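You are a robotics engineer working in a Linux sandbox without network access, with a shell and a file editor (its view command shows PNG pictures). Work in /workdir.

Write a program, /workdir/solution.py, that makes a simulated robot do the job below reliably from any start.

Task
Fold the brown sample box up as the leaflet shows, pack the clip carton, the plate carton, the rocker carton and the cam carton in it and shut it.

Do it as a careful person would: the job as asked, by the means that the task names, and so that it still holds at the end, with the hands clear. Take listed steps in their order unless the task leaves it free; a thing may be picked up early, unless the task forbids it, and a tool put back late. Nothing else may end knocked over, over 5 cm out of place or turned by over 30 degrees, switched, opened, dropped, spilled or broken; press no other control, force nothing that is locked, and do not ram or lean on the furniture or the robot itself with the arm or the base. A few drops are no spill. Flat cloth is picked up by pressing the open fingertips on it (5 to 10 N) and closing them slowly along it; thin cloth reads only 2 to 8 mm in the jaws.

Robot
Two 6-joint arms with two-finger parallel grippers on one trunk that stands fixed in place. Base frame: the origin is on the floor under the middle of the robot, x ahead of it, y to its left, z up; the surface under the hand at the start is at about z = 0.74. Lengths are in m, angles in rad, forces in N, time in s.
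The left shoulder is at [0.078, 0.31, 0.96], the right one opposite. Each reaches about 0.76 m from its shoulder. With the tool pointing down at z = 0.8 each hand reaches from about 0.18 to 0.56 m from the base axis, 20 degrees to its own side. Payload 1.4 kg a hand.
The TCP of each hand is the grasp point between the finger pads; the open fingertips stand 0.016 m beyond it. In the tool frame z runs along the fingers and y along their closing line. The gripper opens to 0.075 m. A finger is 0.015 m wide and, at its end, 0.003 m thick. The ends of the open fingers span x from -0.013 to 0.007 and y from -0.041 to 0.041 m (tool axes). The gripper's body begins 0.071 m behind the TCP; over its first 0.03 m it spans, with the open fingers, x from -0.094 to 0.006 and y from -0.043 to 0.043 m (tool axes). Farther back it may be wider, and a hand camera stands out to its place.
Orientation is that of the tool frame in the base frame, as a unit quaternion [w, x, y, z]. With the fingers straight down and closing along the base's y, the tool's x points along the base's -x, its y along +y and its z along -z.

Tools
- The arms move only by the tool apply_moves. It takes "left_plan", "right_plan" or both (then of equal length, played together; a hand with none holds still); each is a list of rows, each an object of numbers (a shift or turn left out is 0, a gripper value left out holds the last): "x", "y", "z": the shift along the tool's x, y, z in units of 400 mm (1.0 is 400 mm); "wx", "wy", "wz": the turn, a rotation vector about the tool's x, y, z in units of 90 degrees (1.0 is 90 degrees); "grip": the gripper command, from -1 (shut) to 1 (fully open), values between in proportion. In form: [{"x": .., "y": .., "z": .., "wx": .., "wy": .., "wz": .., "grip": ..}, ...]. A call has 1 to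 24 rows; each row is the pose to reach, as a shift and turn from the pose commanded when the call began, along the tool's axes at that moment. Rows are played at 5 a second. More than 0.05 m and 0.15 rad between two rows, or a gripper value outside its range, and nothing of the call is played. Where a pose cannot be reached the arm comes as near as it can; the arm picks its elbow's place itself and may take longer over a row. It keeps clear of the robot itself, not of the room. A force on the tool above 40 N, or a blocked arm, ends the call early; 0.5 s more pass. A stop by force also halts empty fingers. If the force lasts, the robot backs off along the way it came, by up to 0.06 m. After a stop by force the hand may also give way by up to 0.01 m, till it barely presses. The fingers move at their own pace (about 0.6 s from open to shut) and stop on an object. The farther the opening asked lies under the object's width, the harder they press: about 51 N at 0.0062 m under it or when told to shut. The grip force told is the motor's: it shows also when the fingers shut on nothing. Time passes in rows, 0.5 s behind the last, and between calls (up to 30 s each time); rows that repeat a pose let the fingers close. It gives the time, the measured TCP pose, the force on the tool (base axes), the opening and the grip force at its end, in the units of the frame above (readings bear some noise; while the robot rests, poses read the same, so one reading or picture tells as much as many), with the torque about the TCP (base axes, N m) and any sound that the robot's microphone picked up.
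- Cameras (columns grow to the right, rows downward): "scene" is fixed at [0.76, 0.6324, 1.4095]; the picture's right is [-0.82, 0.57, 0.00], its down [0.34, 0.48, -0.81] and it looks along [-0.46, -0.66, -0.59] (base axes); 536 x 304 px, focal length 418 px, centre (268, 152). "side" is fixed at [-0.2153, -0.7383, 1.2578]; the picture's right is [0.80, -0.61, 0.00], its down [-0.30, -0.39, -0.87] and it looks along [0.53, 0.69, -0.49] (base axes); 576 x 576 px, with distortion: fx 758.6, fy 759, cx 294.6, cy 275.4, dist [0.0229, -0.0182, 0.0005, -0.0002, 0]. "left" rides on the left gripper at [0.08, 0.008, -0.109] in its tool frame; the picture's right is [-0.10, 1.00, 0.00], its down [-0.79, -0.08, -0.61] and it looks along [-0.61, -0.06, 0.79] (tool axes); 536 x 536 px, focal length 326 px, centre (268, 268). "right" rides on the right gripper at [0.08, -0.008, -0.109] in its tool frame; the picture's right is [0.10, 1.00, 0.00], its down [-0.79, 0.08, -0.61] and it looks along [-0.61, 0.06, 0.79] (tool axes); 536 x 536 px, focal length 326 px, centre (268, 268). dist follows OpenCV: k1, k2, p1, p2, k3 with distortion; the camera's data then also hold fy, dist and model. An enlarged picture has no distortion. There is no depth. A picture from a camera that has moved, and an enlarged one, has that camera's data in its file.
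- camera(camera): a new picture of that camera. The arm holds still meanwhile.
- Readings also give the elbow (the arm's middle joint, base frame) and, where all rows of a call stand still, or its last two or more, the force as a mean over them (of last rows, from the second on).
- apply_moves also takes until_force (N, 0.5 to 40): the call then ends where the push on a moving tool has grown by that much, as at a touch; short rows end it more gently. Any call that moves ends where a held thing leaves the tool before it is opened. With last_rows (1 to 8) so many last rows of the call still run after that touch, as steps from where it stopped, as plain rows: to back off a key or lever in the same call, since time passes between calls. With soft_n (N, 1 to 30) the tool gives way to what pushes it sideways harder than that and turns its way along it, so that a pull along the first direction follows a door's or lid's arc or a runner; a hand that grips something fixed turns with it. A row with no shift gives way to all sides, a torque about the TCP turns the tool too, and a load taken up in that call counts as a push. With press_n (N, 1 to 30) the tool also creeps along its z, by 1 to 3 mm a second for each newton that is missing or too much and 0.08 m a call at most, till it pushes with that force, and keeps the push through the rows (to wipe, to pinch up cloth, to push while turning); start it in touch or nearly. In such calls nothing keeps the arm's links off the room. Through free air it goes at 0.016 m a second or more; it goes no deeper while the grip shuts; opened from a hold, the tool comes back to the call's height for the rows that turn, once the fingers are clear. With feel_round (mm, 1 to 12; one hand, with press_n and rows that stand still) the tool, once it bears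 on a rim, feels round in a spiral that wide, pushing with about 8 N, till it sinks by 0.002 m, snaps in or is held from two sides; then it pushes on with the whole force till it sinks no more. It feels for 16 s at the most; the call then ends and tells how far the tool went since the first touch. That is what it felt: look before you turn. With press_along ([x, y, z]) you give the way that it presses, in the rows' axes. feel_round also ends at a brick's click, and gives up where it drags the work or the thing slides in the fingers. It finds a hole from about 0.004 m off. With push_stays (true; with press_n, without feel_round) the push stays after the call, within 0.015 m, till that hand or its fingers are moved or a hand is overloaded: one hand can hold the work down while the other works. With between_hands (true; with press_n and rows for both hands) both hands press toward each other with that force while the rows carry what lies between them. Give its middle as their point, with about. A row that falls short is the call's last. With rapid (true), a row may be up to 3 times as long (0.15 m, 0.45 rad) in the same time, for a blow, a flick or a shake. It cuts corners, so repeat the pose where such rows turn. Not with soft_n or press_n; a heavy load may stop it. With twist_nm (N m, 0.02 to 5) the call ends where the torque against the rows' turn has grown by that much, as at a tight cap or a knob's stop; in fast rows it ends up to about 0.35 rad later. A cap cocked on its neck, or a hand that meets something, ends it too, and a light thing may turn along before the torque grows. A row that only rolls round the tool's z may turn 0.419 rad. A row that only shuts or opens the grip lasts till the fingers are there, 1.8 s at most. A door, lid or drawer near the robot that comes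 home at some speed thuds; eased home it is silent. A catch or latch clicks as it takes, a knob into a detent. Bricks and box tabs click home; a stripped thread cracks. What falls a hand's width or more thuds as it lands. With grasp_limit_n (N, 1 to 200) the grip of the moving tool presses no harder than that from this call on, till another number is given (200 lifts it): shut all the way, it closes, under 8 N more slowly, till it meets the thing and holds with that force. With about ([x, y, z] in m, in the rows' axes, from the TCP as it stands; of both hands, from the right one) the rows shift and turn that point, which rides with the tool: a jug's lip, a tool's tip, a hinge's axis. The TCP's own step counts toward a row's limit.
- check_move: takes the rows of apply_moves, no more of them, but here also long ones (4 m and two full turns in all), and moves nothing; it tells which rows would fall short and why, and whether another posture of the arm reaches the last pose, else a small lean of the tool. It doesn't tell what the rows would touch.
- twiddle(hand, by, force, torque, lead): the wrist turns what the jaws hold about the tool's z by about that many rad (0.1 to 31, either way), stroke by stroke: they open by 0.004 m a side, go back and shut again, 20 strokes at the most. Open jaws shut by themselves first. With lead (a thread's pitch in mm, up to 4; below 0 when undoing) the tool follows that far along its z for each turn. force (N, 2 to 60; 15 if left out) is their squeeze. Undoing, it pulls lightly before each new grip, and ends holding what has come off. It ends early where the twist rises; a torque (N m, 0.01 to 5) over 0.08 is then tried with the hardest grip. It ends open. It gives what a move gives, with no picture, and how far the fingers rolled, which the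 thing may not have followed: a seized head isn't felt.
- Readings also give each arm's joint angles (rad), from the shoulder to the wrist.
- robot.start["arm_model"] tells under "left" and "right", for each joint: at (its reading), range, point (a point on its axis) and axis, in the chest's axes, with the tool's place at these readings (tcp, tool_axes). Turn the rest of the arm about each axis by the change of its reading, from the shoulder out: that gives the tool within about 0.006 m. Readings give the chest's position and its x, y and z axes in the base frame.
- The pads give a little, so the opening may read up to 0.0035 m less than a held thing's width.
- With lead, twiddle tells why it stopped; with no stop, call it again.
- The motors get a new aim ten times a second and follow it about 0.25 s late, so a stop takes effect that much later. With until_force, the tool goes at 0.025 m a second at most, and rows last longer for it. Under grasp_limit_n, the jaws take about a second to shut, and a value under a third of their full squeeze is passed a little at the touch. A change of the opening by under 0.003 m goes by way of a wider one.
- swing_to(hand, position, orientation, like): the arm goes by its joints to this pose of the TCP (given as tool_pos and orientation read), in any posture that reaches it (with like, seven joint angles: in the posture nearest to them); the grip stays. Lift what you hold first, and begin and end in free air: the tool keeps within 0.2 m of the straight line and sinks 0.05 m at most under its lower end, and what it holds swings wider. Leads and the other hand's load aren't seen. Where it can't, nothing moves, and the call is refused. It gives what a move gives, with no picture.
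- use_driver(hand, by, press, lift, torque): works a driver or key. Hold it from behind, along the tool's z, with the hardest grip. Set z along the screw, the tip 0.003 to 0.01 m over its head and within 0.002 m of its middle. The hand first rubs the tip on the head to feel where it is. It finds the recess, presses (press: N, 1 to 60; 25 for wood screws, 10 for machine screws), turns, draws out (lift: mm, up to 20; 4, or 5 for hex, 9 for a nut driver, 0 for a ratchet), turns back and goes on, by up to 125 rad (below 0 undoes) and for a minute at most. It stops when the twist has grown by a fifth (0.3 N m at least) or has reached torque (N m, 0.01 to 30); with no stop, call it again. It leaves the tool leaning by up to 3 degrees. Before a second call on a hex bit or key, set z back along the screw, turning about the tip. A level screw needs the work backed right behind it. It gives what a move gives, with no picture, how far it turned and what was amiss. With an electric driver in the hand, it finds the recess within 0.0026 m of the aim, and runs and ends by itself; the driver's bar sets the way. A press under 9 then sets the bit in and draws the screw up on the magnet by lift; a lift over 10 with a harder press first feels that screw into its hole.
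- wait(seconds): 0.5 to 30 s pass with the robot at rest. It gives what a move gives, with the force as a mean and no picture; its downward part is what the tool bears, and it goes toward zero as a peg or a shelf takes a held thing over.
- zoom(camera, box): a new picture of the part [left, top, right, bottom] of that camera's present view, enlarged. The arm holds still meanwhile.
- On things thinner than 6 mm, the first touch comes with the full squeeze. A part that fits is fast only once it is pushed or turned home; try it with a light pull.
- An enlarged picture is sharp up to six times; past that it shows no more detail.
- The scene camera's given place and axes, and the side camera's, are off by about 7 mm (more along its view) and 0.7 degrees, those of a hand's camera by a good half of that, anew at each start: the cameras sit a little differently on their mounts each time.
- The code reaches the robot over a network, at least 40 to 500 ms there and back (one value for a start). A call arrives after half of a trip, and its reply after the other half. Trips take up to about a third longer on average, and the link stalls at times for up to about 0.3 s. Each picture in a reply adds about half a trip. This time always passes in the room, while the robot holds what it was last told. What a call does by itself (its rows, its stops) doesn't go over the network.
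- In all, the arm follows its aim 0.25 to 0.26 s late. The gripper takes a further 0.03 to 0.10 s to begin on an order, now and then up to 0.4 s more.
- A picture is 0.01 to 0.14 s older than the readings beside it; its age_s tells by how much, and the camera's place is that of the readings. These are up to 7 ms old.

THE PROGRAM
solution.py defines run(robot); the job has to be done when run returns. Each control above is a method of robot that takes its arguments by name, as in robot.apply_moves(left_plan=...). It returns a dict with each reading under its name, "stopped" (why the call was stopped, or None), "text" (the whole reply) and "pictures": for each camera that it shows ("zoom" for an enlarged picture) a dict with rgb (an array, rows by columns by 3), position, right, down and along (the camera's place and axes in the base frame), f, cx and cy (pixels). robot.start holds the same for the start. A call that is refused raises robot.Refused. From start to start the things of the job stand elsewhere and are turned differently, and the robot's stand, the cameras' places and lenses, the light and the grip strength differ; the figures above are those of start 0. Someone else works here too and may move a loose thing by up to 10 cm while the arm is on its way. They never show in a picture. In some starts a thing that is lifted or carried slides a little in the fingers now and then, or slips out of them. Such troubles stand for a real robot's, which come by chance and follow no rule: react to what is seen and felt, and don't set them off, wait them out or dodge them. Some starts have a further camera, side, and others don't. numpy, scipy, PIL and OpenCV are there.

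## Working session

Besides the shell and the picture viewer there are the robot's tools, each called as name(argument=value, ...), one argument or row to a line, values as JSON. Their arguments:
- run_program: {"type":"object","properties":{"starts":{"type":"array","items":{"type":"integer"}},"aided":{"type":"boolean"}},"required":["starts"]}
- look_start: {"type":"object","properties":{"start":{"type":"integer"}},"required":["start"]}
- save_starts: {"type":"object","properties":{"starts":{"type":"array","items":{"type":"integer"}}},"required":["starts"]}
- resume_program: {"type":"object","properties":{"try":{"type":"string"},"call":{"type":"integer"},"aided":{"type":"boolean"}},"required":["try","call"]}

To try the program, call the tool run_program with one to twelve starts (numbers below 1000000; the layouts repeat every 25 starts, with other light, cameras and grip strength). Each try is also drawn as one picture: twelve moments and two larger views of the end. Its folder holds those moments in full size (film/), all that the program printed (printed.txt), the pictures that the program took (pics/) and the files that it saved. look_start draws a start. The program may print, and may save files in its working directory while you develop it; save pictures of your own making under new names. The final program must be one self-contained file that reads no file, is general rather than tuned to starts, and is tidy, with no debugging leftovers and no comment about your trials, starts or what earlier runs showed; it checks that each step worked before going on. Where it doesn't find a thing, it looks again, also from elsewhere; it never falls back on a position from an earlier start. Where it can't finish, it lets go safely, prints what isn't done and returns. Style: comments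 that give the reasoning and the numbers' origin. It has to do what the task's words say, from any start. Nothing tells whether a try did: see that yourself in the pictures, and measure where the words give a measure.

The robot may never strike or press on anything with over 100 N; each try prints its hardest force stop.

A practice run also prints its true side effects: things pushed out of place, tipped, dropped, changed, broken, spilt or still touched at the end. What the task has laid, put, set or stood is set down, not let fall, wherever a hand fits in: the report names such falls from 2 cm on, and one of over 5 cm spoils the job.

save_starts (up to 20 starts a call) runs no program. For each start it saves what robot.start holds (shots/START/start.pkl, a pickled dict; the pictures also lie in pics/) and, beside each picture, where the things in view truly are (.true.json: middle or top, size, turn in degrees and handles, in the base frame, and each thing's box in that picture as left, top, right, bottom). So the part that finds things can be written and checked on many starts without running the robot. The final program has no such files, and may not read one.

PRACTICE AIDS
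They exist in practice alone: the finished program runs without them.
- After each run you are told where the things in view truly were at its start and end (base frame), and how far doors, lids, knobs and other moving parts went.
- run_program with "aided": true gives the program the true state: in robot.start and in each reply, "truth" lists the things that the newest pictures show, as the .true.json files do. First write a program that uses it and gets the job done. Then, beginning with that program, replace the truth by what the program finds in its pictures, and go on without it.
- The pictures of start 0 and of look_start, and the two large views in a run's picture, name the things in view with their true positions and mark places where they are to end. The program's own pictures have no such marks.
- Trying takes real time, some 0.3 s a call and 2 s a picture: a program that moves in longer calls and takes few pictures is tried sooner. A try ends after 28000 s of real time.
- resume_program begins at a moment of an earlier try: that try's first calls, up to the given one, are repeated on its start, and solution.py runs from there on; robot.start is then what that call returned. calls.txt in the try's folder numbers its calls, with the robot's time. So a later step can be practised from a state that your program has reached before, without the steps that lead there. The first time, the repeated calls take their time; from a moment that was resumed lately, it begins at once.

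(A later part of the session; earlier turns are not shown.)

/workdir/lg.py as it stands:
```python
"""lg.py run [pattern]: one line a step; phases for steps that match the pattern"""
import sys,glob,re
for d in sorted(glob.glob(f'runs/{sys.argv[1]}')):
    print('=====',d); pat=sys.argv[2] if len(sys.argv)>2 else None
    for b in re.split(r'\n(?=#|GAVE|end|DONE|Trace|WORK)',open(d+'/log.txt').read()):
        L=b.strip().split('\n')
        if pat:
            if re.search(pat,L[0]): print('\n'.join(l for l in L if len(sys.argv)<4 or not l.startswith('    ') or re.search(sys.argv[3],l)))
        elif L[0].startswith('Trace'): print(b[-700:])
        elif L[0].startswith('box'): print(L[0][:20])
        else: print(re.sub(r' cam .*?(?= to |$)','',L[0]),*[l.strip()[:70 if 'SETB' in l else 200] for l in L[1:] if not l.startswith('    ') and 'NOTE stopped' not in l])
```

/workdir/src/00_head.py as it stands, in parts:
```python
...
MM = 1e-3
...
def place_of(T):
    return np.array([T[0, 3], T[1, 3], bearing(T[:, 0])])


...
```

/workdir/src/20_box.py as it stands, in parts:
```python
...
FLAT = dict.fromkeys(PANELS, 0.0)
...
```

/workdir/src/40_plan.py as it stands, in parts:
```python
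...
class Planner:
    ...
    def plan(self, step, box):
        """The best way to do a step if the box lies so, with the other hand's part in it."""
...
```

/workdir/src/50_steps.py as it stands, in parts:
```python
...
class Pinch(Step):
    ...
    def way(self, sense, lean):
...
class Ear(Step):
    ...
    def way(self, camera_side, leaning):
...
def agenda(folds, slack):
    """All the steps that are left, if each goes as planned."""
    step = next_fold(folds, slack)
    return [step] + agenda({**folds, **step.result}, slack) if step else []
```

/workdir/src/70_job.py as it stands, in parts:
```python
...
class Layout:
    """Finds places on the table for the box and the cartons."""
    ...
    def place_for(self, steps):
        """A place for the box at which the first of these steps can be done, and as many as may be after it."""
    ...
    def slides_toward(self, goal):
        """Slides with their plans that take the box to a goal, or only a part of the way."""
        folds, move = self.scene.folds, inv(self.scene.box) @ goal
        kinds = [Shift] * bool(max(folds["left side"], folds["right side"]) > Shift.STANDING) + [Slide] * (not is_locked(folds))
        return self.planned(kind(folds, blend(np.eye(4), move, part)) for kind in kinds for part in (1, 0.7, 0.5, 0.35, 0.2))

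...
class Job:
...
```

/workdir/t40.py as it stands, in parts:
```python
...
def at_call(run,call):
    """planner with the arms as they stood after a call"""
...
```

```bash
cd /workdir && python3 t66.py '076*' '074*' '075*' | cut -c1-420; python3 lg.py 076_start241 'Roll' | cut -c1-220 | sed -n 1,70p
```

```text
076 215 67,73,43/0,0,28 [74,29/0,2 s13]
076 223 58,71,36/-1,-1,33 [73,11/0,-3 s12]**
076 227 65,71,44/-1,-1,27 [72,25/0,2 s12]
===== runs/076_start241
#449 Roll front wall l9 cam -163 lean 44>133 x-49 | cam -179 lean 18>-60 x-3 cam 126 lean 30>-0 x70 
    down: err 0,1,2 gap 2/3 sq 0 F -1,-1,1 
    raise: err 3,-2,5 gap 73/75 sq 0 F 1,2,1 
      ra w73 t30 i17 along 29 off 2 tips 76,77 134,34 F 2,1 sq0 H20 
    over: err 2,4,1 gap 52/50 sq 1 F 2,2,4 
      ov w93 t45 i22 along 25 off 1 tips 45,60 88,30 F 2,4 sq1 H19 
    tuck: err 3,7,13 gap 50/50 sq 1 F -3,2,11 {Rfront ear: 108, Rside: 80, Rback ear: 92, Lside: 80, front wall: 93, inner wall: 35, Lback ear: 92, wall top: 45, Lfront ear: 108} 
    close: err 3,3,21 gap 37/37 sq 1 F -7,5,23 {inner wall: 52, wall top: 39} 
    tuck: err 4,8,7 gap 51/50 sq 1 F -3,1,9 {Rfront ear: 102, Rside: 82, Lside: 82, wall top: 42, Lfront ear: 104} 
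    close: err 3,5,17 gap 38/37 sq 1 F -6,3,18 {inner wall: 68, wall top: 35, Lfront ear: 101} 
    tuck: err -2,15,-8 gap 50/50 sq 0 F 0,-1,5 {Rfront ear: 89, Rside: 84, Lside: 84, front wall: 87, inner wall: 83, wall top: 47, Lfront ear: 89} 
    close: err -2,8,-6 gap 37/37 sq 2 F 0,-1,3 {inner wall: 97, wall top: 45} 
  NOTE stopped in row 4 (Lhand): the held thing Lthe tool; the commanded pose is now the measured one
  NOTE stopped in row 5 (Lhand): the held thing Lthe tool; the commanded pose is now the measured one
    push: err -5,6,-7 gap 23/27 sq 1 F 3,-3,1 
    shut: err -7,0,-2 gap 12/12 sq 51 F -4,7,10 {Rside: 88, Lside: 88, front wall: 91, inner wall: 122, wall top: 57} 
    held: err -6,0,-10 gap 9/10 sq 22 F 3,0,-2 
    held: err -7,0,-9 gap 9/10 sq 11 F 0,0,-1 
      p w91 t60 i119 along 37 off 3 tips 67,13 76,13 F 0,-1 sq13 H29 
      P w90 t61 i119 along 38 off 3 tips 67,12 77,12 F -1,-1 sq12 H34 
    held: err -11,-1,-10 gap 9/10 sq 6 F 0,1,0 
      p w90 t68 i112 along 37 off 2 tips 68,12 77,12 F -1,-1 sq7 H29 box -4,-1,1
  NOTE stopped in row 10 (Rhand): the arm was blocked; the commanded pose is now the measured one
  SETBACK held stopped in row 10 (Rhand): the arm was blocked; the commanded pose is now the measure
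    look 2: [0.0, 0.0] [0.7 0.7 0.1] [(53, (0.7)), (39, (2.8)), (70, (2.8))]
  => 309,-62,-39 {front wall: 53, wall top: 39, inner wall: 70, Lfront ear: 103, Rfront ear: 106} TRUE {Rfront ear: 88, Lfront ear: 87}
#513 Roll front wall l6 cam -163 lean 44>133 x-21 | cam -179 lean 18>-30 x-2 cam 126 lean 30>-0 x70 
    down: err 2,1,3 gap 75/75 sq 0 F 2,0,0 
    raise: err -4,-2,-3 gap 75/75 sq 0 F 2,4,-3 
      ra w87 t30 i56 along 62 off 14 tips 16,74 76,30 F 4,-3 sq0 H21 
    over: err -4,-6,4 gap 57/39 sq 5 F 1,3,2 
      ov w79 t25 i61 along 49 off -6 tips 34,59 80,26 F 3,2 sq5 H20 
    push: err -1,-14,17 gap 47/27 sq 24 F -6,3,18 
    shut: err 1,-21,19 gap 44/12 sq 49 F -7,0,21 {Rfront ear: 118, Rside: 79, Lside: 79, front wall: 94, inner wall: 88, wall top: 3, Lfront ear: 116} 
    push: err 2,0,15 gap 44/27 sq 26 F -3,1,16 
    shut: err 3,-12,17 gap 44/12 sq 49 F -5,-2,18 {Rfront ear: 101, Rside: 82, Lside: 83, front wall: 88, inner wall: 94, wall top: 8, Lfront ear: 109} 
    push: err 2,3,13 gap 44/27 sq 26 F -3,3,16 
    shut: err 3,-8,16 gap 43/12 sq 49 F -3,-2,16 {Rside: 84, front wall: 82, wall top: 14, Lfront ear: 102} 
    held: err 3,0,10 gap 44/10 sq 26 F -1,-1,10 
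    held: err 3,1,9 gap 44/10 sq 12 F -1,0,9 
      p w69 t27 i92 along 41 off -16 tips 53,28 97,31 F 0,4 sq12 H30 
      P w70 t31 i93 along 40 off -15 tips 55,27 99,30 F 0,5 sq12 H34 
    held: err 4,3,6 gap 44/10 sq 6 F 0,-1,6 
      p w69 t30 i93 along 42 off -15 tips 54,27 98,30 F 1,5 sq6 H29 
      P w69 t30 i93 along 42 off -16 tips 54,26 98,29 F -1,4 sq6 H34 
    held: err 4,2,5 gap 44/10 sq 14 F 0,-1,6 
      p w67 t27 i96 along 44 off -17 tips 53,26 97,29 F 1,2 sq13 H28 
      P w68 t27 i96 along 44 off -17 tips 53,26 97,29 F 0,4 sq13 H35 
    eased: err 4,3,6 gap 44/15 sq 13 F -1,2,0 
      p w67 t26 i96 along 45 off -16 tips 52,26 96,29 F 2,0 sq14 H29 
      P w67 t26 i96 along 44 off -16 tips 53,26 96,29 F 1,-1 sq13 H34 
    held: err 3,1,5 gap 44/10 sq 6 F 0,0,6 
      p w67 t27 i96 along 45 off -17 tips 52,26 96,29 F 1,5 sq7 H30 
      P w67 t27 i96 along 45 off -17 tips 52,26 96,29 F 1,5 sq6 H35 
    eased: err 5,3,5 gap 44/15 sq 6 F 0,1,2 
      p w67 t27 i96 along 45 off -17 tips 52,26 96,28 F 0,1 sq7 H28 
      P w68 t27 i96 along 45 off -16 tips 52,26 96,29 F 1,0 sq7 H35 
    open: err 2,-1,3 gap 75/75 sq 0 F 0,0,0 
    leave: err -2,-2,-4 gap 75/75 sq 0 F -1,-1,-2 
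    look 2: [0.0, 0.0] [0.6 0.5 0.1] [(53, (0.8)), (28, (3.8)), (69, (3.4))]
  => 308,-67,-39 {wall top: 28, Lfront ear: 86, Rfront ear: 87}
#595 Roll front wall l6 cam -163 lean 44>133 x-21 | cam -179 lean 18>-30 x-2 cam 126 lean 30>-0 x70 
    down: err 2,2,3 gap 75/75 sq 0 F -1,1,1 
    raise: err -5,-4,-4 gap 75/75 sq 0 F 1,5,-1 
      ra w90 t18 i61 along 64 off 8 tips 14,73 74,30 F 5,-1 sq0 H20 
    over: err -5,-3,0 gap 54/39 sq 9 F 0,4,5 
      ov w70 t17 i76 along 53 off -13 tips 38,54 82,23 F 4,5 sq9 H20 
    push: err -5,-5,4 gap 45/27 sq 22 F -2,1,10 
    shut: err -4,-14,5 gap 44/12 sq 49 F -3,0,13 {Rside: 79, Lside: 78, front wall: 92, inner wall: 90, wall top: 1, Lfront ear: 119} 
```

```bash
cd /workdir && grep -n 'grasp_limit_n' src/*.py | cut -c1-170; python3 lg.py 076_start237 | cut -c1-230
```

```text
src/50_steps.py:105:        hands.go("grip", 40, grasp_limit_n=18 if self.angle < 10 else 9)
src/50_steps.py:108:            hands.go("fold", 40, grasp_limit_n=20)
src/50_steps.py:253:            hands.go("close", 4, grasp_limit_n=10)
src/50_steps.py:259:            hands.go("push", 4, grasp_limit_n=25)
src/50_steps.py:260:            hands.go("shut", 4, grasp_limit_n=200)
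src/50_steps.py:264:        hands.go("held", 4, grasp_limit_n=25)
src/50_steps.py:269:                hands.go(phase, 4, grasp_limit_n=squeeze)
src/50_steps.py:314:        hands.go("grip", 6, grasp_limit_n=10)
src/50_steps.py:409:        hands.go("wings", 6, grasp_limit_n=15)
src/50_steps.py:470:        hands.go("grip", 6, grasp_limit_n=25)
src/50_steps.py:557:        hands.go("grip", 6, grasp_limit_n=25)
src/70_job.py:136:            self.rig.go(self.frame, {side: [raised(down, 0)] * 3}, 6, grasp_limit_n=30)
===== runs/076_start237
box 263,241,0 {clip:
#85 Carry plate l27 to 450,490,0 => 448,491,-2 {}
#101 Slide box l39 to 380,120,10 => 368,126,5 {}
#123 Pinch Rside l18 => 371,125,5 {Rside: 19}
#141 Pinch Rside l25 => 382,124,4 {Rside: 30}
#158 Pinch Rside l38 => 381,124,4 {Rside: 66}
#177 Pinch Rside l46 SETBACK lift stopped in row 6 (Lhand): the force on the tool passed it => 404,127,4 {}
#194 Pinch Rside l49 => 403,129,4 {Rside: 78}
#212 Shift box r41 to 380,120,10 => 381,119,9 {}
#229 Pinch Lside l19 => 380,119,10 {Lside: 19}
#246 Pinch Lside l25 => 373,118,10 {Lside: 26}
#262 Pinch Lside l25 => 363,116,10 {Lside: 37}
#279 Pinch Lside l23 => 361,116,10 {Lside: 67}
#296 Pinch Lside l29 => 358,116,11 {Lside: 77}
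#314 Ear Lback ear r25 => 356,117,10 {Lback ear: 96}
#334 Ear Rback ear r21 => 358,115,10 {Rback ear: 96}
#353 Ear Lfront ear l35 => 356,115,11 {Lfront ear: 87, Lback ear: 90}
#375 Ear Rfront ear l23 => 359,114,10 {Rfront ear: 86}
#395 Pinch inner wall l46 SETBACK lift stopped in row 6 (Lhand): the force on the tool passed it => 363,108,11 {wall top: 11}
#413 Pinch inner wall l34 => 364,96,11 {wall top: 16} TRUE {wall top: 11}
#429 Shift box l33 to 320,60,-60 => 349,50,-57 {Rback ear: 93} TRUE {wall top: 11}
#450 Shift box r44 to 320,60,-60 => 348,58,-57 {} TRUE {wall top: 11}
#469 Shift box r44 to 320,60,-60 => 348,56,-58 {} TRUE {wall top: 11}
#488 Shift box r44 to 320,60,-60 => 348,55,-58 {} TRUE {wall top: 11}
#506 Shift box r44 to 320,60,-60 => 348,54,-58 {} TRUE {wall top: 11}
#525 Shift box r44 to 320,60,-60 => 348,55,-58 {} TRUE {wall top: 11}
#543 Shift box r44 to 320,60,-60 => 348,54,-58 {} TRUE {wall top: 11}
GAVE UP too many (Shift, box)
end 879s real 1219s calls 564
```

```bash
cd /workdir && python3 lg.py 076_start235 | cut -c1-230 | tail -32; cat runs/076_start235/printed.txt | tail -12 | cut -c1-200
```

```text
#497 Carry rocker l21 to 630,265,0 => 628,265,3 {}
#513 Shift box r45 to 460,60,-30 => 461,56,-30 {}
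#531 Ear Rback ear r13 => 462,57,-29 {Lside: 78, Rback ear: 96}
#552 Ear Lfront ear l23 => 458,59,-29 {Lside: 81, Lfront ear: 87}
#574 Ear Rfront ear l27 => 459,58,-29 {Rfront ear: 89}
#593 Pinch inner wall l44 => 456,56,-29 {wall top: 9}
#610 Pinch inner wall l47 => 447,45,-28 {Lside: 84}
#626 Pinch inner wall l54 => 439,33,-28 {wall top: 12, Lside: 80}
#642 Shift box r33 to 360,-60,-40 => 361,-62,-40 {Rback ear: 93}
#660 Roll front wall l14 NOTE heard: click, click => 361,-63,-39 {front wall: 89, wall top: 90, inner wall: 90, Lside: 91, Lfront ear: 90, Rside: 88}
#703 Shift box l38 to 480,60,-40 => 479,59,-40 {}
#721 Pinch Rlid wing r34 SETBACK grip stopped in row 2 (Rhand): the force on the tool passed it => 480,61,-39 {}
#739 Pinch Rlid wing r21 SETBACK grip stopped in row 3 (Rhand): the force on the tool passed it => 481,61,-39 {}
#757 Pinch Rlid wing r38 SETBACK grip stopped in row 2 (Rhand): the force on the tool passed it => 481,62,-39 {}
#775 Pinch Rlid wing r24 SETBACK grip stopped in row 2 (Rhand): the force on the tool passed it => 480,62,-39 {}
#793 Pinch Rlid wing r37 => 481,62,-38 {Rlid wing: 21}
#811 Pinch Rlid wing r48 => 486,62,-36 {Rlid wing: 32}
#829 Pinch Rlid wing r25 => 484,61,-36 {Rlid wing: 62}
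#847 Pinch Rlid wing r32 => 484,61,-36 {Rlid wing: 92}
#865 Pinch Llid wing r17 => 482,61,-36 {Llid wing: 25}
#881 Pinch Llid wing r25 => 483,66,-39 {Llid wing: 36}
#899 Pinch Llid wing r27 => 483,66,-39 {Llid wing: 65}
#915 Pinch Llid wing r39 => 485,64,-39 {Llid wing: 93}
#931 Pinch lid flap r28 => 487,65,-39 {lid flap: 17}
#947 Pinch lid flap r36 => 490,70,-39 {lid flap: 32}
#963 Pinch lid flap r38 => 491,70,-39 {lid flap: 56}
#980 Shift box l39 to 400,-60,-40 => 402,-58,-39 {}
#996 Shift box l39 to 480,0,-40 => 478,0,-40 {}
#1012 Shift box l39 to 400,-60,-40 => 403,-57,-39 {}
#1026 Shift box l39 to 480,0,-40 => 480,1,-40 {}
GAVE UP too many (Shift, box)
end 1887s real 2319s calls 1045
Setback at the right side: stopped in row 6 (right hand): the force on the tool passed its limit at 40 N (the readings are from after the stop); the commanded pose is now the measured one
Setback at the right side: stopped in row 6 (right hand): the force on the tool passed its limit at 40 N (the readings are from after the stop); the commanded pose is now the measured one
Setback at the right side: stopped in row 6 (right hand): the force on the tool passed its limit at 40 N (the readings are from after the stop); the commanded pose is now the measured one
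Setback at the right lid wing: stopped in row 2 (right hand): the force on the tool passed its limit at 40 N (the readings are from after the stop); the commanded pose is now the measured one
Setback at the right lid wing: stopped in row 3 (right hand): the force on the tool passed its limit at 40 N (the readings are from after the stop); the commanded pose is now the measured one
Setback at the right lid wing: stopped in row 2 (right hand): the force on the tool passed its limit at 40 N (the readings are from after the stop); the commanded pose is now the measured one
Setback at the right lid wing: stopped in row 2 (right hand): the force on the tool passed its limit at 40 N (the readings are from after the stop); the commanded pose is now the measured one
Not done: the clip carton is not packed; the plate carton is not packed; the rocker carton is not packed; the cam carton is not packed; the back wall is not folded home; the lid is not folded home
```

```bash
cd /workdir && python3 lg.py 076_start237 Shift | cut -c1-200 | sed -n 10,40p;  python3 lg.py 076_start235 'Shift|flap' | cut -c1-200 | tail -32; awk '/^class Drag/,0' src/50_steps.py
```

```text
    grip: err 0,1,0 gap 2/3 sq 26 F 0,1,1 
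    leave: err -2,2,-6 gap 32/32 sq 0 F 0,1,0 
    look 2: [0.0, 0.0] [0.7 0.7 0.1] []
  => 349,50,-57 {Rback ear: 93} TRUE {wall top: 11}
#450 Shift box r44 cam -90 lean 11>-0 x85 | to 320,60,-60
    down: err 1,1,3 gap 32/32 sq 0 F 0,-4,0 
    grip: err -1,-1,0 gap 2/3 sq 26 F 0,0,1 
    leave: err 2,1,-5 gap 32/32 sq 0 F 1,-1,0 
    look 2: [0.0, 0.0] [0.7 0.7 0.1] []
  => 348,58,-57 {} TRUE {wall top: 11}
#469 Shift box r44 cam -90 lean 11>-0 x85 | to 320,60,-60
    down: err 0,1,4 gap 32/32 sq 0 F 1,-1,1 
    grip: err -1,1,1 gap 2/3 sq 26 F -1,2,2 
    leave: err 2,-2,-5 gap 32/32 sq 0 F 1,0,-1 
    look 2: [0.0, 0.0] [0.7 0.7 0.1] []
  => 348,56,-58 {} TRUE {wall top: 11}
#488 Shift box r44 cam -90 lean 12>-0 x85 | to 320,60,-60
    down: err 0,1,3 gap 32/32 sq 0 F 0,-1,0 
    grip: err -1,-1,0 gap 2/3 sq 25 F 1,-1,0 
    leave: err 3,-1,-4 gap 32/32 sq 0 F 1,-3,-1 
    look 2: [0.0, 0.0] [0.7 0.7 0.1] []
  => 348,55,-58 {} TRUE {wall top: 11}
#506 Shift box r44 cam -90 lean 12>-0 x85 | to 320,60,-60
    down: err 0,2,3 gap 32/32 sq 0 F 0,0,1 
    grip: err 0,1,1 gap 2/3 sq 26 F 0,2,0 
    leave: err 3,-1,-5 gap 32/32 sq 0 F 1,-1,-1 
    look 2: [0.0, 0.0] [0.7 0.7 0.1] []
  => 348,54,-58 {} TRUE {wall top: 11}
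#525 Shift box r44 cam -90 lean 12>-0 x85 | to 320,60,-60
    down: err 0,1,2 gap 32/32 sq 0 F 0,1,0 
    grip: err -1,0,1 gap 2/3 sq 26 F -1,1,0 
    grip: err 2,-2,-4 gap 61/70 sq 8 F -1,-3,19 
    lift: err 3,1,-9 gap 29/50 sq 0 F -1,2,17 
    fold: err 2,-8,-4 gap 54/55 sq 0 F 1,-1,20 
    open: err 2,-8,-2 gap 74/75 sq 0 F 1,2,10 
    leave: err -1,1,-4 gap 75/75 sq 0 F -1,-1,0 
    look 2: [0.0, 0.0] [0.7 0.8 0.1] [(56, (0.9))]
  => 491,70,-39 {lid flap: 56}
#980 Shift box l39 cam -90 lean 1>-180 x-78 | to 400,-60,-40
    down: err 1,2,3 gap 24/24 sq 0 F 1,0,2 
    grip: err 1,1,2 gap 2/3 sq 25 F -1,0,0 
    leave: err -2,1,-4 gap 24/24 sq 0 F 1,0,0 
    look 2: [0.0, 0.0] [0.8 0.6 0.1] []
  => 402,-58,-39 {}
#996 Shift box l39 cam -90 lean 2>-180 x-78 | to 480,0,-40
    down: err 2,-1,3 gap 24/24 sq 0 F 0,-1,2 
    grip: err 2,-1,2 gap 2/3 sq 25 F 0,0,0 
    leave: err -2,1,-5 gap 24/24 sq 0 F -1,-1,-2 
    look 2: [0.0, 0.0] [0.4 0.6 0.1] []
  => 478,0,-40 {}
#1012 Shift box l39 cam -90 lean 3>-180 x-79 | to 400,-60,-40
    down: err 1,-1,4 gap 24/24 sq 0 F 1,0,1 
    grip: err 1,0,2 gap 2/3 sq 25 F 1,-1,1 
    leave: err -1,1,-4 gap 24/24 sq 0 F 0,-1,0 
    look 2: [0.0, 0.0] [0.9 0.6 0.1] []
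  => 403,-57,-39 {}
#1026 Shift box l39 cam -90 lean 2>-180 x-78 | to 480,0,-40
    down: err 2,-1,4 gap 24/24 sq 0 F -1,0,1 
    grip: err 1,-1,2 gap 2/3 sq 26 F 1,-1,1 
    leave: err -3,0,-4 gap 24/24 sq 0 F 0,0,0 
    look 2: [0.0, 0.0] [0.4 0.6 0.1] []
  => 480,1,-40 {}
GAVE UP too many (Shift, box)
class Drag(Step):
    """Draw a carton that is too far off to be gripped nearer, under the fingertips of the outstretched hand."""

    keeps_off = ALL_BALLS

    def __init__(self, folds, name, source, spot, box):
        self.source, self.target, self.box = source, pose(source[:3, :3], (*spot[:2], source[2, 3])), box
        self.moves = np.array([np.eye(4), self.target @ inv(source)])
        ways = self.ways(SIDES, (-12, 0, 12), (-105, -85, -65, 65, 85, 105), (30, 41, 55, 60, 64), (7, 5))
        super().__init__(name, folds, {}, ways)

    def way(self, side, aside, camera_side, lean, press):
        home = bearing(apply(inv(self.box), ARM_BASE[side]) - self.source[:3, 3])
        R = facing(home + aside + camera_side, lean, home + aside)
        return pressing(R, lowest_corner(R, 4), self.source[:3, 3] / MM + CARTON[2] * Z, press, lean * 1e-4 + (7 - press) * 0.001, Z)

    def run(self, hands):
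        hands.frame = hands.frame @ pose(p=(hands.carton - self.source)[:3, 3])
        hands.drag()


class Slide(Step):
    """Slide the blank over the table under a fingertip of each hand: the pads grip card twice as well as the table does."""

    keeps_off = ALL_BALLS

    def __init__(self, folds, move):
        self.moves = np.array([np.eye(4), move])
        # The arms trail by some millimetres, so only fingertips that are far apart can turn the blank.
        front, rear = ((145, 100), (-150, -95, -215, -40)) if folds["front wall"] + folds["wall top"] < 8 else ((20, -25), (-150, -215))
        front, rear = (pins(tuple((0, y, CARD) for y in ys), 9) for ys in (front, rear))
        super().__init__("box", folds, {}, front, [Help(rear, None, [folds])])

    def run(self, hands):
        hands.drag()


class Shift(Step):
    """Slide the box over the table, held by a side that stands. A squeeze on the front wall would lift its tabs out."""

    STANDING = 58

    def __init__(self, folds, move):
        self.moves, self.folds = np.array([np.eye(4), move]), folds
        sides = [name for name in ("left side", "right side") if folds[name] > self.STANDING]
        super().__init__("box", folds, {}, self.ways(sides, (-25, 0, 25), (1, -1), (0, 15, 30)))

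    def way(self, side, along, sense, lean):
        out, angle = PANELS[side].out, self.folds[side]
        up, opening = (31, 24) if is_locked(self.folds) else (25, 32)  # the inner finger has to miss any cartons
        place = (HALF_BASE + up * cos(angle)) * out + along * Y + (CARD / 2 + up * sin(angle)) * Z
        wide, shut = (key(jaw_axes(out, sense, angle - 90, lean), (0, 0, TIP), place, *gap) for gap in ((opening,), (3, 0)))
        return Way({"above": [raised(wide, 60)], "down": [wide], "grip": [shut] * 3, "leave": [wide] * 3 + [raised(wide, 60)]},
                   lean * 2e-4)

    def run(self, hands):
        hands.go("down", 15)
        hands.go("grip", 6, grasp_limit_n=25)
        hands.take_along({hands.side: hands.plan.way.phases["grip"][0]})
        hands.go("leave", 10)


def next_fold(folds, slack):
    """The leaflet's next step for a box that is folded so far; None once it is shut.

    slack tells for each panel how many degrees it may stay short, since it has not got further in earlier tries.
    """
    def short(wanted):
        return next((name for name, angle in wanted.items() if folds[name] < angle - slack[name]), None)

    if folds["back wall"] < 12:
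        if max(folds[name] for name in PANELS if "ear" in name) < 25 and (name := short({"right side": 77, "left side": 77})):
            return Pinch(folds, name)
        if name := short({"left back ear": 85, "right back ear": 85}):
            return Ear(folds, name)
    if folds["front wall"] < 15:
        if name := short({"left front ear": 74, "right front ear": 74}):
            return Ear(folds, name)
        if folds["front wall"] + folds["wall top"] + folds["inner wall"] < 15 - slack["inner wall"] / 1.5:
            return Pinch(folds, "inner wall")
    if not is_locked(folds):
        return Roll(folds)
    if folds["back wall"] < 12:
        name = short({"right lid wing": 83, "left lid wing": 83, "lid flap": 57})
        return Pinch(folds, name) if name else LiftLid(folds)
    return None if is_shut(folds) else Shut(folds)


def agenda(folds, slack):
    """All the steps that are left, if each goes as planned."""
    step = next_fold(folds, slack)
    return [step] + agenda({**folds, **step.result}, slack) if step else []
```

```bash
cd /workdir && sed -n 1,125p src/50_steps.py; cat exp/aid.py; cat t52.py; cat off.py
```

```text
# ---------------------------------------------------------------- the folding steps

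def stays(bent):
    """Where a crease comes to rest after it was bent so far: it gives back 24 degrees and a good quarter of the rest."""
    return max(0.0, 0.73 * (bent - 24))


def jaw_axes(out, sense, tilt, lean):
    """Tool axes for jaws that close across a crease. out leads from the inner finger to the outer one; tilt
    raises the outer finger; lean turns the hand about the closing line, toward its camera."""
    y, z = sense * (out * cos(tilt) + Z * sin(tilt)), out * sin(tilt) - Z * cos(tilt)
    return np.array([np.cross(y, z), y, z]).T @ rot(-Y * lean * DEG)


class Step:
    """A piece of work on the box: its folds before, those that change, the ways to do it and the help it needs."""

    moves = np.eye(4)[None]  # where the step takes its keys along to, in the box frame
    keeps_off = BEHIND_FINGERS  # the balls that must not meet the box
    final = True  # whether it is to take its panel all the way
    sprung = {}  # where the card springs back to if it doesn't catch

    def __init__(self, name, folds, result, choice, helps=()):
        self.name, self.folds, self.result, self.choice, self.helps = name, dict(folds), result, choice, helps

    def ways(self, *styles):
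        return Choice([self.way(*style)._replace(style=style) for style in itertools.product(*styles)])


class Pinch(Step):
    """Bend a panel at the blank's rim with one hand.

    The inner fingertip pins the blank behind the crease while the outer one presses on the panel's edge.
    Tilting the hand about the inner tip then lifts the edge by friction. From a panel that already stands
    high enough, shutting the jaws goes on to fold it over. A flat panel takes three pinches.
    """

    PRESS = 22  # N; with less the inner tip slides

    def __init__(self, folds, name):
        panel, angle, crease = PANELS[name], max(0, folds[name]), PANELS[name].crease
        if name == "inner wall":
            angle, crease = angle + folds["wall top"], PANELS["wall top"].crease
        self.out, self.length, self.angle = panel.out, panel.edge - crease, angle
        self.middle = panel.out * crease + (-205 * Y if "wing" in name else 0)
        self.rise = self.length * sin(angle)
        self.inset = min(31 if angle < 10 else 52, FULL_GAP - 5 - self.length * cos(angle))
        self.tilt = 30 if angle > 10 or self.length > 40 else 27
        # From a lower start the edge meets the rubber pad too squarely to slide along it.
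        self.folding = angle > 29 and name != "inner wall"
        self.bent = self.tilt + self.span(self.tilt)[0]
        self.final = name == "inner wall" or self.folding and (self.inset >= 42 or "flap" in name)
        if self.folding:
            # A short inset leaves the fingertip no lever. At 135 degrees a side's ears run into the blank.
            # The flap has to stay springy, since only its push on the inner wall keeps the lid shut.
            self.bent = 105 if "flap" in name else 125 if self.inset < 42 else 152 if "side" in name else 178
        ways = self.ways((1, -1), (0, 8, 16))
        result = {name: min(stays(135) if "side" in name else 90, stays(self.bent))}
        super().__init__(name, folds, {"wall top": 16} if name == "inner wall" else result, ways)

    def span(self, tilt):
        """The angle between panel and closing line, and the opening, while the edge sticks to the finger."""
        steep = math.asin(min(0.9, (self.rise + self.inset * sin(tilt)) / self.length)) / DEG
        steep = max(steep, self.angle)
        return steep, self.length * cos(steep) + self.inset * cos(tilt)

    def way(self, sense, lean):
        def at(tilt, gap, press=0, grip=None, pull=0, share=0, height=CARD):
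            tip = np.array([7 if lean else 0, -sense * gap / 2, TIP])
            return key(jaw_axes(self.out, sense, tilt, lean), tip, self.middle - self.inset * self.out + height * Z,
                       gap, grip, -press * Z - pull * self.out, tip + share * sense * gap * Y)

        # At a flat panel the outer tip goes down onto the table, a card's thickness lower, and bears some of the press.
        low, share = (-2.3, 0.12) if self.angle < 10 else (0, 0)
        first, last = self.span(0)[1], self.span(self.tilt)[1]
        phases = {
            "above": [at(low, FULL_GAP, height=70)],
            "near": [at(low, FULL_GAP, height=max(15, self.rise + 10))],
            "press": [at(low, FULL_GAP), at(low, FULL_GAP, 6, share=share), at(low, FULL_GAP, self.PRESS, share=share)],
            "grip": [at(low, gap, self.PRESS, share=share) for gap in np.arange(70, first, -5)]
            + [at(low, first, self.PRESS, first - 10, 3, share)] * 3,
            "lift": [at(tilt, self.span(tilt)[1], self.PRESS, self.span(tilt)[1] - 20, 5 - 5 * tilt / self.tilt)
                     for tilt in np.linspace(low + 5, self.tilt, 6)],
        }
        if self.folding:
            # Once the panel lies flat on the outer finger, that finger's tip goes round the crease with it.
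            def beyond(angle, pull):
                radius = self.inset * sin(self.tilt)
                ahead, up = self.inset + radius * cos(angle), radius * sin(angle)
                gap = math.hypot(ahead, up)
                return at(math.atan2(up, ahead) / DEG, gap, self.PRESS, gap - 2, pull, -0.3 * cos(angle))

            shutting = np.linspace(last - 15, self.inset * cos(self.tilt), 4)
            fold = [at(self.tilt, gap, self.PRESS, gap - 3, 5) for gap in shutting]
            fold += [beyond(angle, 6 * sin(angle)) for angle in np.linspace(90 + self.tilt, self.bent, 5)]
            phases["fold"] = fold + fold[-1:] * 7 + [at(self.tilt, gap, self.PRESS) for gap in (last - 10, last, last + 5)]
        phases["open"] = [at(self.tilt, FULL_GAP, self.PRESS / 2)]
        phases["leave"] = [at(self.tilt, FULL_GAP, height=15), at(10, FULL_GAP, height=75)]
        return Way(phases, lean * 4e-4)

    def run(self, hands):
        hands.go("near")
        hands.go("press", 5)
        # A flat edge needs a hard squeeze to stick to the finger; later on that would only shift the blank.
        hands.go("grip", 40, grasp_limit_n=18 if self.angle < 10 else 9)
        hands.go("lift", 40)
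        if self.folding:
            hands.go("fold", 40, grasp_limit_n=20)
        hands.go("open", 6)
        hands.go("leave")


@functools.lru_cache
def holds(ear):
    """Ways to grip an ear's side at its other end and to press it on the table."""
    away, across, ways = -PANELS[ear].out, PANELS[PANELS[ear].parent].out, []
    for sense, lean in itertools.product((1, -1), (-15, 0, 15, 28, 40)):
        R = rot(np.cross(Z, across) * Ear.SIDE_LEAN * DEG) @ facing(bearing(sense * away), lean, bearing(away))
        fingers = (finger_points(R, 3, 22) - (0, 0, TIP)) @ R.T
        place = (64 - (fingers @ away).max()) * away + (HALF_BASE + 2.5) * across + 25 * Z
        wide, shut = (key(R, (0, 0, TIP), place, *jaws) for jaws in ((40,), (3, 0, -8 * Z)))
        ways.append(Way({"above": [raised(wide, 60)], "down": [shut]}, abs(lean) * 1e-4))
    return Choice(ways)


COUNT={}; T0=time.time(); BUDGET=[4200]
_attempt2=Job.attempt
def attempt2(self,step,plan):
    k=(type(step).__name__,step.name); COUNT[k]=COUNT.get(k,0)+1
    if COUNT[k]>{'Pinch':10,'Slide':10,'Shift':8,'Carry':8,'Drag':6,'Shut':3,'Roll':3}.get(k[0],4) or time.time()-T0>BUDGET[0]: raise Enough(f'too many {k}')
    _attempt2(self,step,plan)
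Job.attempt=attempt2
from t40 import *
run,call=sys.argv[1].split(':'); P=load(run,int(call)); step=next_fold(P.scene.folds,dict.fromkeys(FLAT,3)); B=P.scene.box
print({k:round(v) for k,v in step.folds.items() if v>3})
for side in SIDES:
    own=P.rate(step.choice,side,step,B,[step.folds],step.keeps_off)
    print(side,len(own.ways),[len(P.rate(h.choice,OTHER[side],step,B,h.shapes,h.keeps_off).ways) for h in step.helps])
    for w in step.choice.ways[::4]:
        ks=outline_of(w); q=joints_for(side,B@np.array([k.T for _,k in ks])); c=balls(side,q,np.array([k.gap for _,k in ks]))
        d=(box_distance(apply(inv(B),c),step.folds)-RADII)[:,BEHIND_FINGERS].min(1); j=joint_room(q)
        print('  ',w.style,round(j.min(),2),ks[j.argmin()][0],round(d.min()/MM),ks[d.argmin()][0])
"""offline harness: rebuild views of a run"""
import os
os.environ['OMP_NUM_THREADS']='1'; os.environ['OPENBLAS_NUM_THREADS']='1'
import sys,glob,pickle,time
for f in sorted(glob.glob('/workdir/src/*.py')): exec(compile(open(f).read(),f,'exec'))
np.set_printoptions(precision=3,suppress=True,linewidth=200)
def load(run):
    d=sorted(glob.glob(f'/workdir/runs/{run}*'))[-1]; D=pickle.load(open(d+'/shots.pkl','rb'))
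    class R: start=D['start']
    job=Job(R); job.arms=job.mover.arms; views=[]
    for s in D['shots']:
        if s['cam'] not in SIDES or s['zoom']: continue
        for h,a in job.arms.items(): a.reading,a.gap=s['read'][h]; a.q=joints_for(h,a.reading)
        v=View(job.arms[s['cam']],job.arms[OTHER[s['cam']]],s['pic']); v.rgb=s['pic']['rgb']; v.truth=s['truth']; v.t=s['t']; v.shot=s; views.append(v)
    return job,views,D
def draw(v,solids,pts=None,text=''):
    im=(v.rgb[...,::-1]*(0.5+0.5*v.free[...,None])).astype(np.uint8)[:400].copy()
    for c in solids: cv2.polylines(im,[(v.pixels(c[len(c)//2:])*16).astype(np.int32)],True,(0,255,255),1,cv2.LINE_AA,4)
    if pts is not None:
        for p in pts: cv2.circle(im,tuple(p.round().astype(int).tolist()),1,(0,0,255),-1)
    cv2.putText(im,text,(3,392),0,.7,(255,255,255),2); return im
def sheet(ims,n,w=None):
    if w: ims=[cv2.resize(i,(w,i.shape[0]*w//i.shape[1]),interpolation=cv2.INTER_AREA) for i in ims]
    ims=ims+[ims[0]*0]*(-len(ims)%n); cv2.imwrite('/workdir/v/m.png',np.vstack([np.hstack(ims[i:i+n]) for i in range(0,len(ims),n)]))
def loadcal(run):
    job,views,D=load(run); E,job.scene.box=pickle.load(open(f'/workdir/v/err_{run}.pkl','rb'))
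    for h,a in job.arms.items(): a.set_errors(E[h])
    for v in views: v.camera=v.arm.camera_pose(v.q)
    return job,views,D
SURVEYS='054_start4 054_start5 054_start6 054_start9 054_start12 054_start16 054_start18 054_start21 053_start22'.split()
def topmap(views,ground=None,k=2):
    ch=[from_above(views,lambda v:v.rgb[...,c]) for c in (2,1,0)]
    im=np.dstack([m for m,s in ch]).astype(np.uint8)
    im=cv2.resize(im,None,fx=k,fy=k)
    if ground is not None:
        for m,c in ((ground.inside>0,(0,255,0)),(ground.to_clutter==0,(0,0,255))):
            cs,_=cv2.findContours(cv2.resize(m.astype(np.uint8),None,fx=k,fy=k,interpolation=0),cv2.RETR_LIST,cv2.CHAIN_APPROX_NONE); cv2.drawContours(im,cs,-1,c,1)
        for f,L in ground.leaflets: poly(im,apply(f,[(0,-L/2,0),(0,L/2,0),(.03,0,0)]),(255,0,255),k)
    return im
def poly(im,p,c,k=2): cv2.polylines(im,[(((cells_of(np.array(p))+.5)*k-.5)*16).astype(np.int32)],True,c,1,cv2.LINE_AA,4)
def upright(im,text='',k=2):
    im=im[50*k:220*k,60*k:300*k][::-1,::-1].copy(); cv2.putText(im,text,(3,18),0,.6,(0,255,255),2); return im
def records(run):
    d=sorted(glob.glob(f'/workdir/runs/{run}'))[-1]; f=open(d+'/shots.pkl','rb')
    while True:
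        try: yield pickle.load(f)
        except (EOFError,pickle.UnpicklingError): return
def views_of(run,upto=10**9,first=0):
    for r in records(run):
        if r['kind']=='start': arms={h:Arm(h,r['start']) for h in SIDES}
        if r['kind']=='cal': [arms[h].set_errors(r['errors'][h]) for h in SIDES]; cal=r; break
    V=[]
    for r in records(run):
        if r['kind']=='cal' and upto is None: break
        if r['kind']=='shot' and r['call']>=first:
            if upto and r['call']>upto: break
            for h,a in arms.items(): a.q,a.gap=r['read'][h]; a.reading=chain(h,a.q)[2]
            v=View(arms[r['cam']],arms[OTHER[r['cam']]],r['pic']); v.rgb=r['pic']['rgb']; v.r=r; V.append(v)
    return arms,V,cal
def ground_of(run):
    arms,V,cal=views_of(run,None)
    return Ground(V,cal['box'],folded(cal['box'],FLAT)+[apply(c,1.4*CARTON_CORNERS) for c in cal['cartons'].values()])
```

```bash
cd /workdir && cat t40.py; sed -n '/^class Planner/,$p' src/40_plan.py; grep -n "kind='step'\|'step'" exp/dev.py | cut -c1-330
```

```text
"""t40.py run call: plan the next fold from the state at that call"""
from off import *
import time
def load(run,call):
    for r in records(run):
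        if r['kind']=='start': arms={h:Arm(h,r['start']) for h in SIDES}
        if r['kind']=='cal':
            [arms[h].set_errors(r['errors'][h]) for h in SIDES]; g=Ground.__new__(Ground); vars(g).update(r['ground'] if 'wall' in r['ground'] else vars(ground_of(run)))
        if r.get('call',1e9)<=call: S=r
        if r.get('call',0)>call: break
    s=Scene(); s.ground,s.box,s.folds,s.cartons=g,S['box'],S['folds'],S['cartons']; return Planner(arms,s)
def describe(w):
    R=list(w.phases.values())[1][0].T; return f'cam {bearing(R[:,0]):.0f} lean {math.acos(-R[2,2]*.99999)/DEG:.0f}>{bearing(-R[:,2]):.0f} x{R[0,3]/MM:.0f} y{R[1,3]/MM:.0f}'
def show(step,p): print(type(step).__name__,step.name,p.side,round(p.room/MM),*([describe(p.way),'|',*map(describe,p.helps)] if p.way else []))
if __name__=='__main__':
  for a in sys.argv[1:]:
    run,call=a.split(':'); P=load(run,int(call)); step=next_fold(P.scene.folds,dict.fromkeys(FLAT,3)); t=time.time(); p=P.plan(step,P.scene.box); show(step,p)
    for side,w in [(p.side,p.way)]+[(OTHER[p.side],h) for h in p.helps] if p.way else []:
        print('   ',max((round(np.linalg.norm((chain(side,P.arms[side].aim(P.scene.box,k))[2]-P.scene.box@k.T)[:3,3])/MM),round(np.linalg.norm(k.force)),ph) for ph,k in outline_of(w)),end='')
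    print()
def at_call(run,call):
    """planner with the arms as they stood after a call"""
    import re,json
    P=load(run,call)
    for blk in re.split(r'\n(?=\d+ [a-z_]+ )',open(f'runs/{run}/texts.txt').read()):
        if int(blk.split()[0])<=call and 'joint angles' in blk: d={l.split(':')[0]:json.loads(l.split(':')[1]) for l in blk.split('\n') if l.startswith(('left_','right_'))}
    for a in P.arms.values(): a.read(d)
    return P
class Planner:
    """Chooses among ways by the room that they leave to the joints' limits and to all that is in the way."""

    def __init__(self, arms, scene):
        self.arms, self.scene = arms, scene
        self.tried = []  # a step that has to be repeated is done in another way than before, if a good one is left

    def static_room(self, side, centres):
        hand, r = centres[..., :-5, :], RADII[:-5]
        own = np.linalg.norm(hand[..., None, :] - centres[..., None, -2:, :], axis=-1).min(-1) - RADII[-1]
        stand = block_distance(hand, ARM_BASE[side] - 0.1 * Z, ARM_BASE[side] + 0.02 * Z) - 0.065
        room = np.minimum.reduce([own, stand, block_distance(hand, *BEAM), self.scene.ground.distance(hand)]) - r
        return np.minimum(room.min(-1), (hand[..., 2] - r - TABLE - 0.01)[..., BEHIND_FINGERS].min(-1))

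    def rate(self, choice, side, step, box, shapes, part):
        """Those ways that one hand can take. Only this part of its balls has to keep off the box."""
        arm, frames = self.arms[side], box @ step.moves
        T = frames[:, None] @ choice.keys.T[:, None]  # by way, frame and key
        q = joints_for(side, T)
        limits = joint_room(q - arm.errors[0])
        fit = np.flatnonzero(limits.min((1, 2)) > 0)
        if not len(fit):
            return Rated([], [], [], [], [])
        T, keys = T[fit], Key(*(field[fit] for field in choice.keys))
        aims, gaps = np.stack([arm.aim(frame, keys) for frame in frames], 1), keys.gap[:, None]
        centres, aimed = balls(side, q[fit], gaps), balls(side, aims, gaps)
        boxes = frames if step.name == "box" else [box] * len(frames)
        local = np.stack([apply(inv(B), centres[:, i, :, part]) for i, B in enumerate(boxes)], 1)
        tips = centres[..., (0, len(FINGER_BALLS)), :]
        rooms = [ROOM_PER_RAD * np.minimum(limits[fit], joint_room(aims)),
                 self.static_room(side, centres),
                 # The robot holds back from itself by the commanded pose, so that one needs room too.
                 block_distance(aimed, *BEAM) - RADII - 0.005,
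                 # An arm that is aimed too far from where it stands counts as blocked.
                 0.05 + 0.004 * np.linalg.norm(keys.force, axis=-1).max(1)[:, None, None]
                 - np.linalg.norm((chain(side, aims)[2] - T)[..., :3, 3], axis=-1),
                 3 * (np.min([box_distance(local, folds) for folds in shapes], 0) - RADII[part]),  # the box's place is known best
                 np.where(tips[..., 2] < TABLE + 0.012, self.scene.ground.on_table(tips) - 0.005, 1)]
        rooms = np.array([room.reshape(len(fit), -1).min(1) for room in rooms])
        repeats = [self.tried.count((step.name, side, choice.ways[i].style)) for i in fit]
        cost = tightness(rooms).sum(0) + choice.dislike[fit] + 0.006 * np.array(repeats)
        for name, carton in self.scene.cartons.items():
            if name != step.name:
                cost += np.clip(0.006 - carton_distance(centres, RADII, carton).min((1, 2, 3)), 0, 0.015)
        order = [i for i in np.argsort(cost) if rooms[:, i].min() > 0]
        return Rated([choice.ways[i] for i in fit[order]], cost[order], rooms.min(0)[order], centres[order], aimed[order])

    def card_clears(self, step, box):
        """Whether the panels that a step raises get past the beam, which the flat blank may lie under."""
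        points = [np.vstack(folded(box, folds)) for h in step.helps for folds in h.shapes[1:]]
        return all(block_distance(own, *BEAM).min() > 0.012 for own in points)

    def plan(self, step, box):
        """The best way to do a step if the box lies so, with the other hand's part in it."""
        best = NO_PLAN
        for side in SIDES if self.card_clears(step, box) else ():
            own = self.rate(step.choice, side, step, box, [step.folds], step.keeps_off)
            helpers = [self.rate(h.choice, OTHER[side], step, box, h.shapes, h.keeps_off) for h in step.helps if own.ways]
            if not all(rated.ways for rated in helpers):
                continue
            for way, cost, room, centres, aimed in zip(*own):
                if cost + sum(rated.cost[0] for rated in helpers) > best.cost - 0.001:
                    break
                chosen = []
                for h, rated in zip(step.helps, helpers):
                    meanwhile = [h.phases is None or phase in h.phases for phase, _ in outline_of(way)]
                    keys = slice(None if h.phases else -1, None)  # it may come or go in the middle of the step
                    gaps = np.min([between(theirs[:, i, keys], c[meanwhile]) - margin
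                                   for ours, theirs, margin in ((centres, rated.balls, 0.003), (aimed, rated.aimed, SELF_MARGIN))
                                   for i, c in enumerate(ours)], 0)
                    i = np.argmin(rated.cost + tightness(gaps))
                    cost, room = cost + rated.cost[i] + tightness(gaps[i]), min(room, rated.room[i], gaps[i])
                    chosen.append(rated.ways[i])
                if room > 0 and cost < best.cost:
                    best = Plan(cost, room, side, way, chosen)
        return best

    def free_room(self, side, q, gap, alone=False):
        """The room of an arm that is to touch nothing; alone, if the other arm will make way."""
        centres = balls(side, q, gap)
        box = box_distance(apply(inv(self.scene.box), centres), self.scene.folds) - RADII
        above = (centres[..., 2] - RADII).min(-1) - TABLE - 0.03
        room = np.minimum.reduce([self.static_room(side, centres), box.min(-1), above])
        return room if alone else np.minimum(room, between(centres, self.arms[OTHER[side]].balls))

    def rests(self, side):
        """Postures high above the table, from the middle to the arm's own side."""
        s = 1 if side == "left" else -1
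        poses = [pose(facing(180 + s * turn, lean), ARM_BASE[side] + reach * heading(s * turn) + height * Z)
                 for turn in (-35, -10, 15, 38, 60) for reach, height, lean in ((0.27, 0.0, 8), (0.36, 0.08, 25))]
        return joints_for(side, np.array(poses))

    def route(self, side, goal):
        """Postures to swing through to a goal: straight if that is clear, else by way of higher ones."""
        arm = self.arms[side]
        start = arm.q

        def shifted(q, shift):
            return joints_for(side, pose(p=shift) @ chain(side, q)[2])

        def postures(*stops):
            return np.vstack([stops[0]] + [np.linspace(a, b, 3 + int(np.abs(b - a).max() / 0.1)) for a, b in zip(stops, stops[1:])])

        def room(*stops):
            return self.free_room(side, postures(*stops), arm.gap).min()

        def is_clear(stops, growth):
            """Only near its ends may a route be as tight as they are: the room asked for grows with the distance from them."""
            q = postures(*stops)
            rooms, places = self.free_room(side, q, arm.gap), chain(side, q)[2][:, :3, 3]
            asked = (rooms[[0, -1]] - 0.003 + growth * cdist(places, places[[0, -1]])).min(1)
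            return all(joint_room(q) > 0.02 for q in stops[1:-1]) and (rooms >= np.minimum(asked, 0.015 + growth / 5)).all()

        def way_out(q):
            """Short straight moves from a tight place toward more room."""
            stops = [q]
            while len(stops) < 4 and room(stops[-1]) < 0.03:
                tries = [shifted(stops[-1], 0.04 * unit(v)) for v in itertools.product((-1, 0, 1), (-1, 0, 1), (0.3, 1.5))]
                tries = [q for q in tries if joint_room(q) > 0.02 and room(stops[-1], q) > room(stops[-1]) - 0.001]
                if not tries:
                    break
                stops.append(max(tries, key=room))
            return stops

        for ends, growth in ((lambda q: [q], 0.1), (way_out, 0.1), (way_out, 0)):
            out, back = ends(start), ends(goal)[::-1]
            a, b = out[-1], back[0]
            middles = [[]]
            for height in (0.05, 0.1, 0.16):
                middles += [[shifted((a + b) / 2, height * Z)], [shifted(a, height * Z), shifted(b, height * Z)]]
            for rest in sorted(self.rests(side), key=lambda q: abs(2 * q[0] - a[0] - b[0])):
                middles += [[rest], [np.r_[rest[:5], a[5]], np.r_[rest[:5], b[5]]]]
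            if not growth:
                middles += [[q] for q in np.random.default_rng(0).normal((a + b) / 2, 0.5, (150, 6)) if joint_room(q) > 0.02]
            for middle in middles:
                if is_clear([a, *middle, b], growth):
                    return out[1:] + middle + back
        return None


68:    dump(kind='step',type=type(step).__name__,name=step.name,result=step.result,call=CALLS[0],**state()); TAG[0]=step.name
```

```bash
cd /workdir && cat > t68.py <<'E'
"""t68.py RUN:CALL ... : replay the choice of the next move"""
from t40 import *
def job_at(run,call):
    P=at_call(run,call); j=Job.__new__(Job); j.scene,j.planner,j.layout=P.scene,P,Layout(P)
    j.place,j.slack,j.tidied=None,dict(FLAT),[]
    return j
def pl(T): x,y,a=place_of(T); return f'{x/MM:.0f},{y/MM:.0f},{a:.0f}'
if __name__=='__main__':
  for a in sys.argv[1:]:
    run,call=a.split(':'); j=job_at(run,int(call)); j.slack=dict.fromkeys(FLAT,1.5); t=time.time()
    steps=agenda(j.scene.folds,j.slack); print(a,pl(j.scene.box),{k:pl(v) for k,v in j.scene.cartons.items()},[(type(s).__name__,s.name) for s in steps[:3]],round(j.scene.folds['lid flap'],1))
    print(' here',[round(j.planner.plan(s,j.scene.box).room/MM) for s in steps[:3]])
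    place=j.layout.place_for(steps); print(' place',pl(place),[round(j.planner.plan(s,place).room/MM) for s in steps[:3]])
    for s,p in j.layout.slides_toward(place): print('  ',type(s).__name__,pl(j.scene.box@s.moves[-1]),p.side,round(p.room/MM),p.way.style)
    print(' ',round(time.time()-t),'s')
E
python3 t68.py 076_start237:429 076_start237:469 076_start235:980 076_start235:996; grep -n 'ROOM_NEEDED *[,=]' src/*.py | head -3 | cut -c1-220
```

```text
076_start237:429 364,96,11 {'clip carton': '426,407,-41', 'plate carton': '446,484,92', 'rocker carton': '548,507,20', 'cam carton': '289,506,-21'} [('Roll', 'front wall'), ('Pinch', 'right lid wing'), ('Pinch', 'right lid wing')] 0.0
 here [-1000, 44, 42]
 place 320,60,-60 [12, -1000, -1000]
   Shift 320,60,-60 left 33 ('left side', 25, 1, 0)
   Shift 333,71,-39 left 20 ('left side', 25, 1, 0)
   Shift 342,78,-25 right 30 ('right side', 0, 1, 0)
   Shift 348,84,-14 right 31 ('right side', -25, 1, 0)
   Shift 355,89,-3 right 36 ('right side', -25, 1, 0)
   Slide 333,71,-39 left 19 ()
   Slide 342,78,-25 left 31 ()
   Slide 348,84,-14 left 42 ()
   Slide 355,89,-3 left 41 ()
   Slide 320,60,-60 left 2 ()
  25 s
076_start237:469 348,58,-57 {'clip carton': '426,407,-41', 'plate carton': '446,484,92', 'rocker carton': '548,507,20', 'cam carton': '289,506,-21'} [('Roll', 'front wall'), ('Pinch', 'right lid wing'), ('Pinch', 'right lid wing')] 0.0
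 here [-1000, -1000, -1000]
 place 320,60,-60 [12, -1000, -1000]
   Shift 320,60,-60 right 44 ('left side', -25, -1, 0)
   Shift 328,59,-59 right 44 ('left side', -25, -1, 0)
   Shift 334,59,-59 right 44 ('left side', -25, -1, 0)
   Shift 338,59,-58 right 44 ('left side', -25, -1, 0)
   Shift 343,58,-58 right 44 ('left side', -25, -1, 0)
   Slide 320,60,-60 left 7 ()
   Slide 328,59,-59 left 14 ()
   Slide 334,59,-59 left 21 ()
   Slide 338,59,-58 left 25 ()
   Slide 343,58,-58 left 30 ()
  20 s
076_start235:980 491,70,-39 {'clip carton': '572,335,104', 'rocker carton': '635,267,3', 'cam carton': '570,-115,138', 'plate carton': '690,68,124'} [('LiftLid', 'back wall'), ('Shut', 'lid')] 56.3
 here [-1000, -1000]
 place 400,-60,-40 [23, -1000]
   Shift 400,-60,-40 left 39 ('right side', -25, 1, 0)
   Shift 427,-21,-40 left 41 ('right side', -25, 1, 0)
   Shift 446,5,-39 left 41 ('right side', -25, 1, 0)
   Shift 459,24,-39 left 42 ('right side', -25, 1, 0)
   Shift 473,44,-39 left 43 ('right side', -25, 1, 0)
  17 s
076_start235:996 402,-58,-39 {'clip carton': '572,335,104', 'rocker carton': '630,272,92', 'cam carton': '569,-114,139', 'plate carton': '689,69,130'} [('Pinch', 'lid flap'), ('LiftLid', 'back wall'), ('Shut', 'lid')] 55.1
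 here [-1000, 21, -1000]
 place 480,-0,-40 [28, -1000, -1000]
   Shift 480,-0,-40 left 39 ('right side', -25, 1, 0)
   Shift 457,-17,-40 right 41 ('right side', -25, 1, 0)
   Shift 441,-29,-40 right 44 ('right side', -25, 1, 0)
   Shift 429,-38,-40 right 39 ('left side', -25, -1, 0)
   Shift 417,-46,-40 right 45 ('left side', -25, -1, 0)
  9 s
src/40_plan.py:4:ROOM_NEEDED, ROOM_WANTED = 0.006, 0.03
src/70_job.py:226:                ease = min(ease, np.interp(room_of(step, place), (0, ROOM_NEEDED, 2 * ROOM_NEEDED, ROOM_WANTED), (0, 0.08, 0.8, 1)))
src/70_job.py:337:        for least in (ROOM_NEEDED, 0):
```

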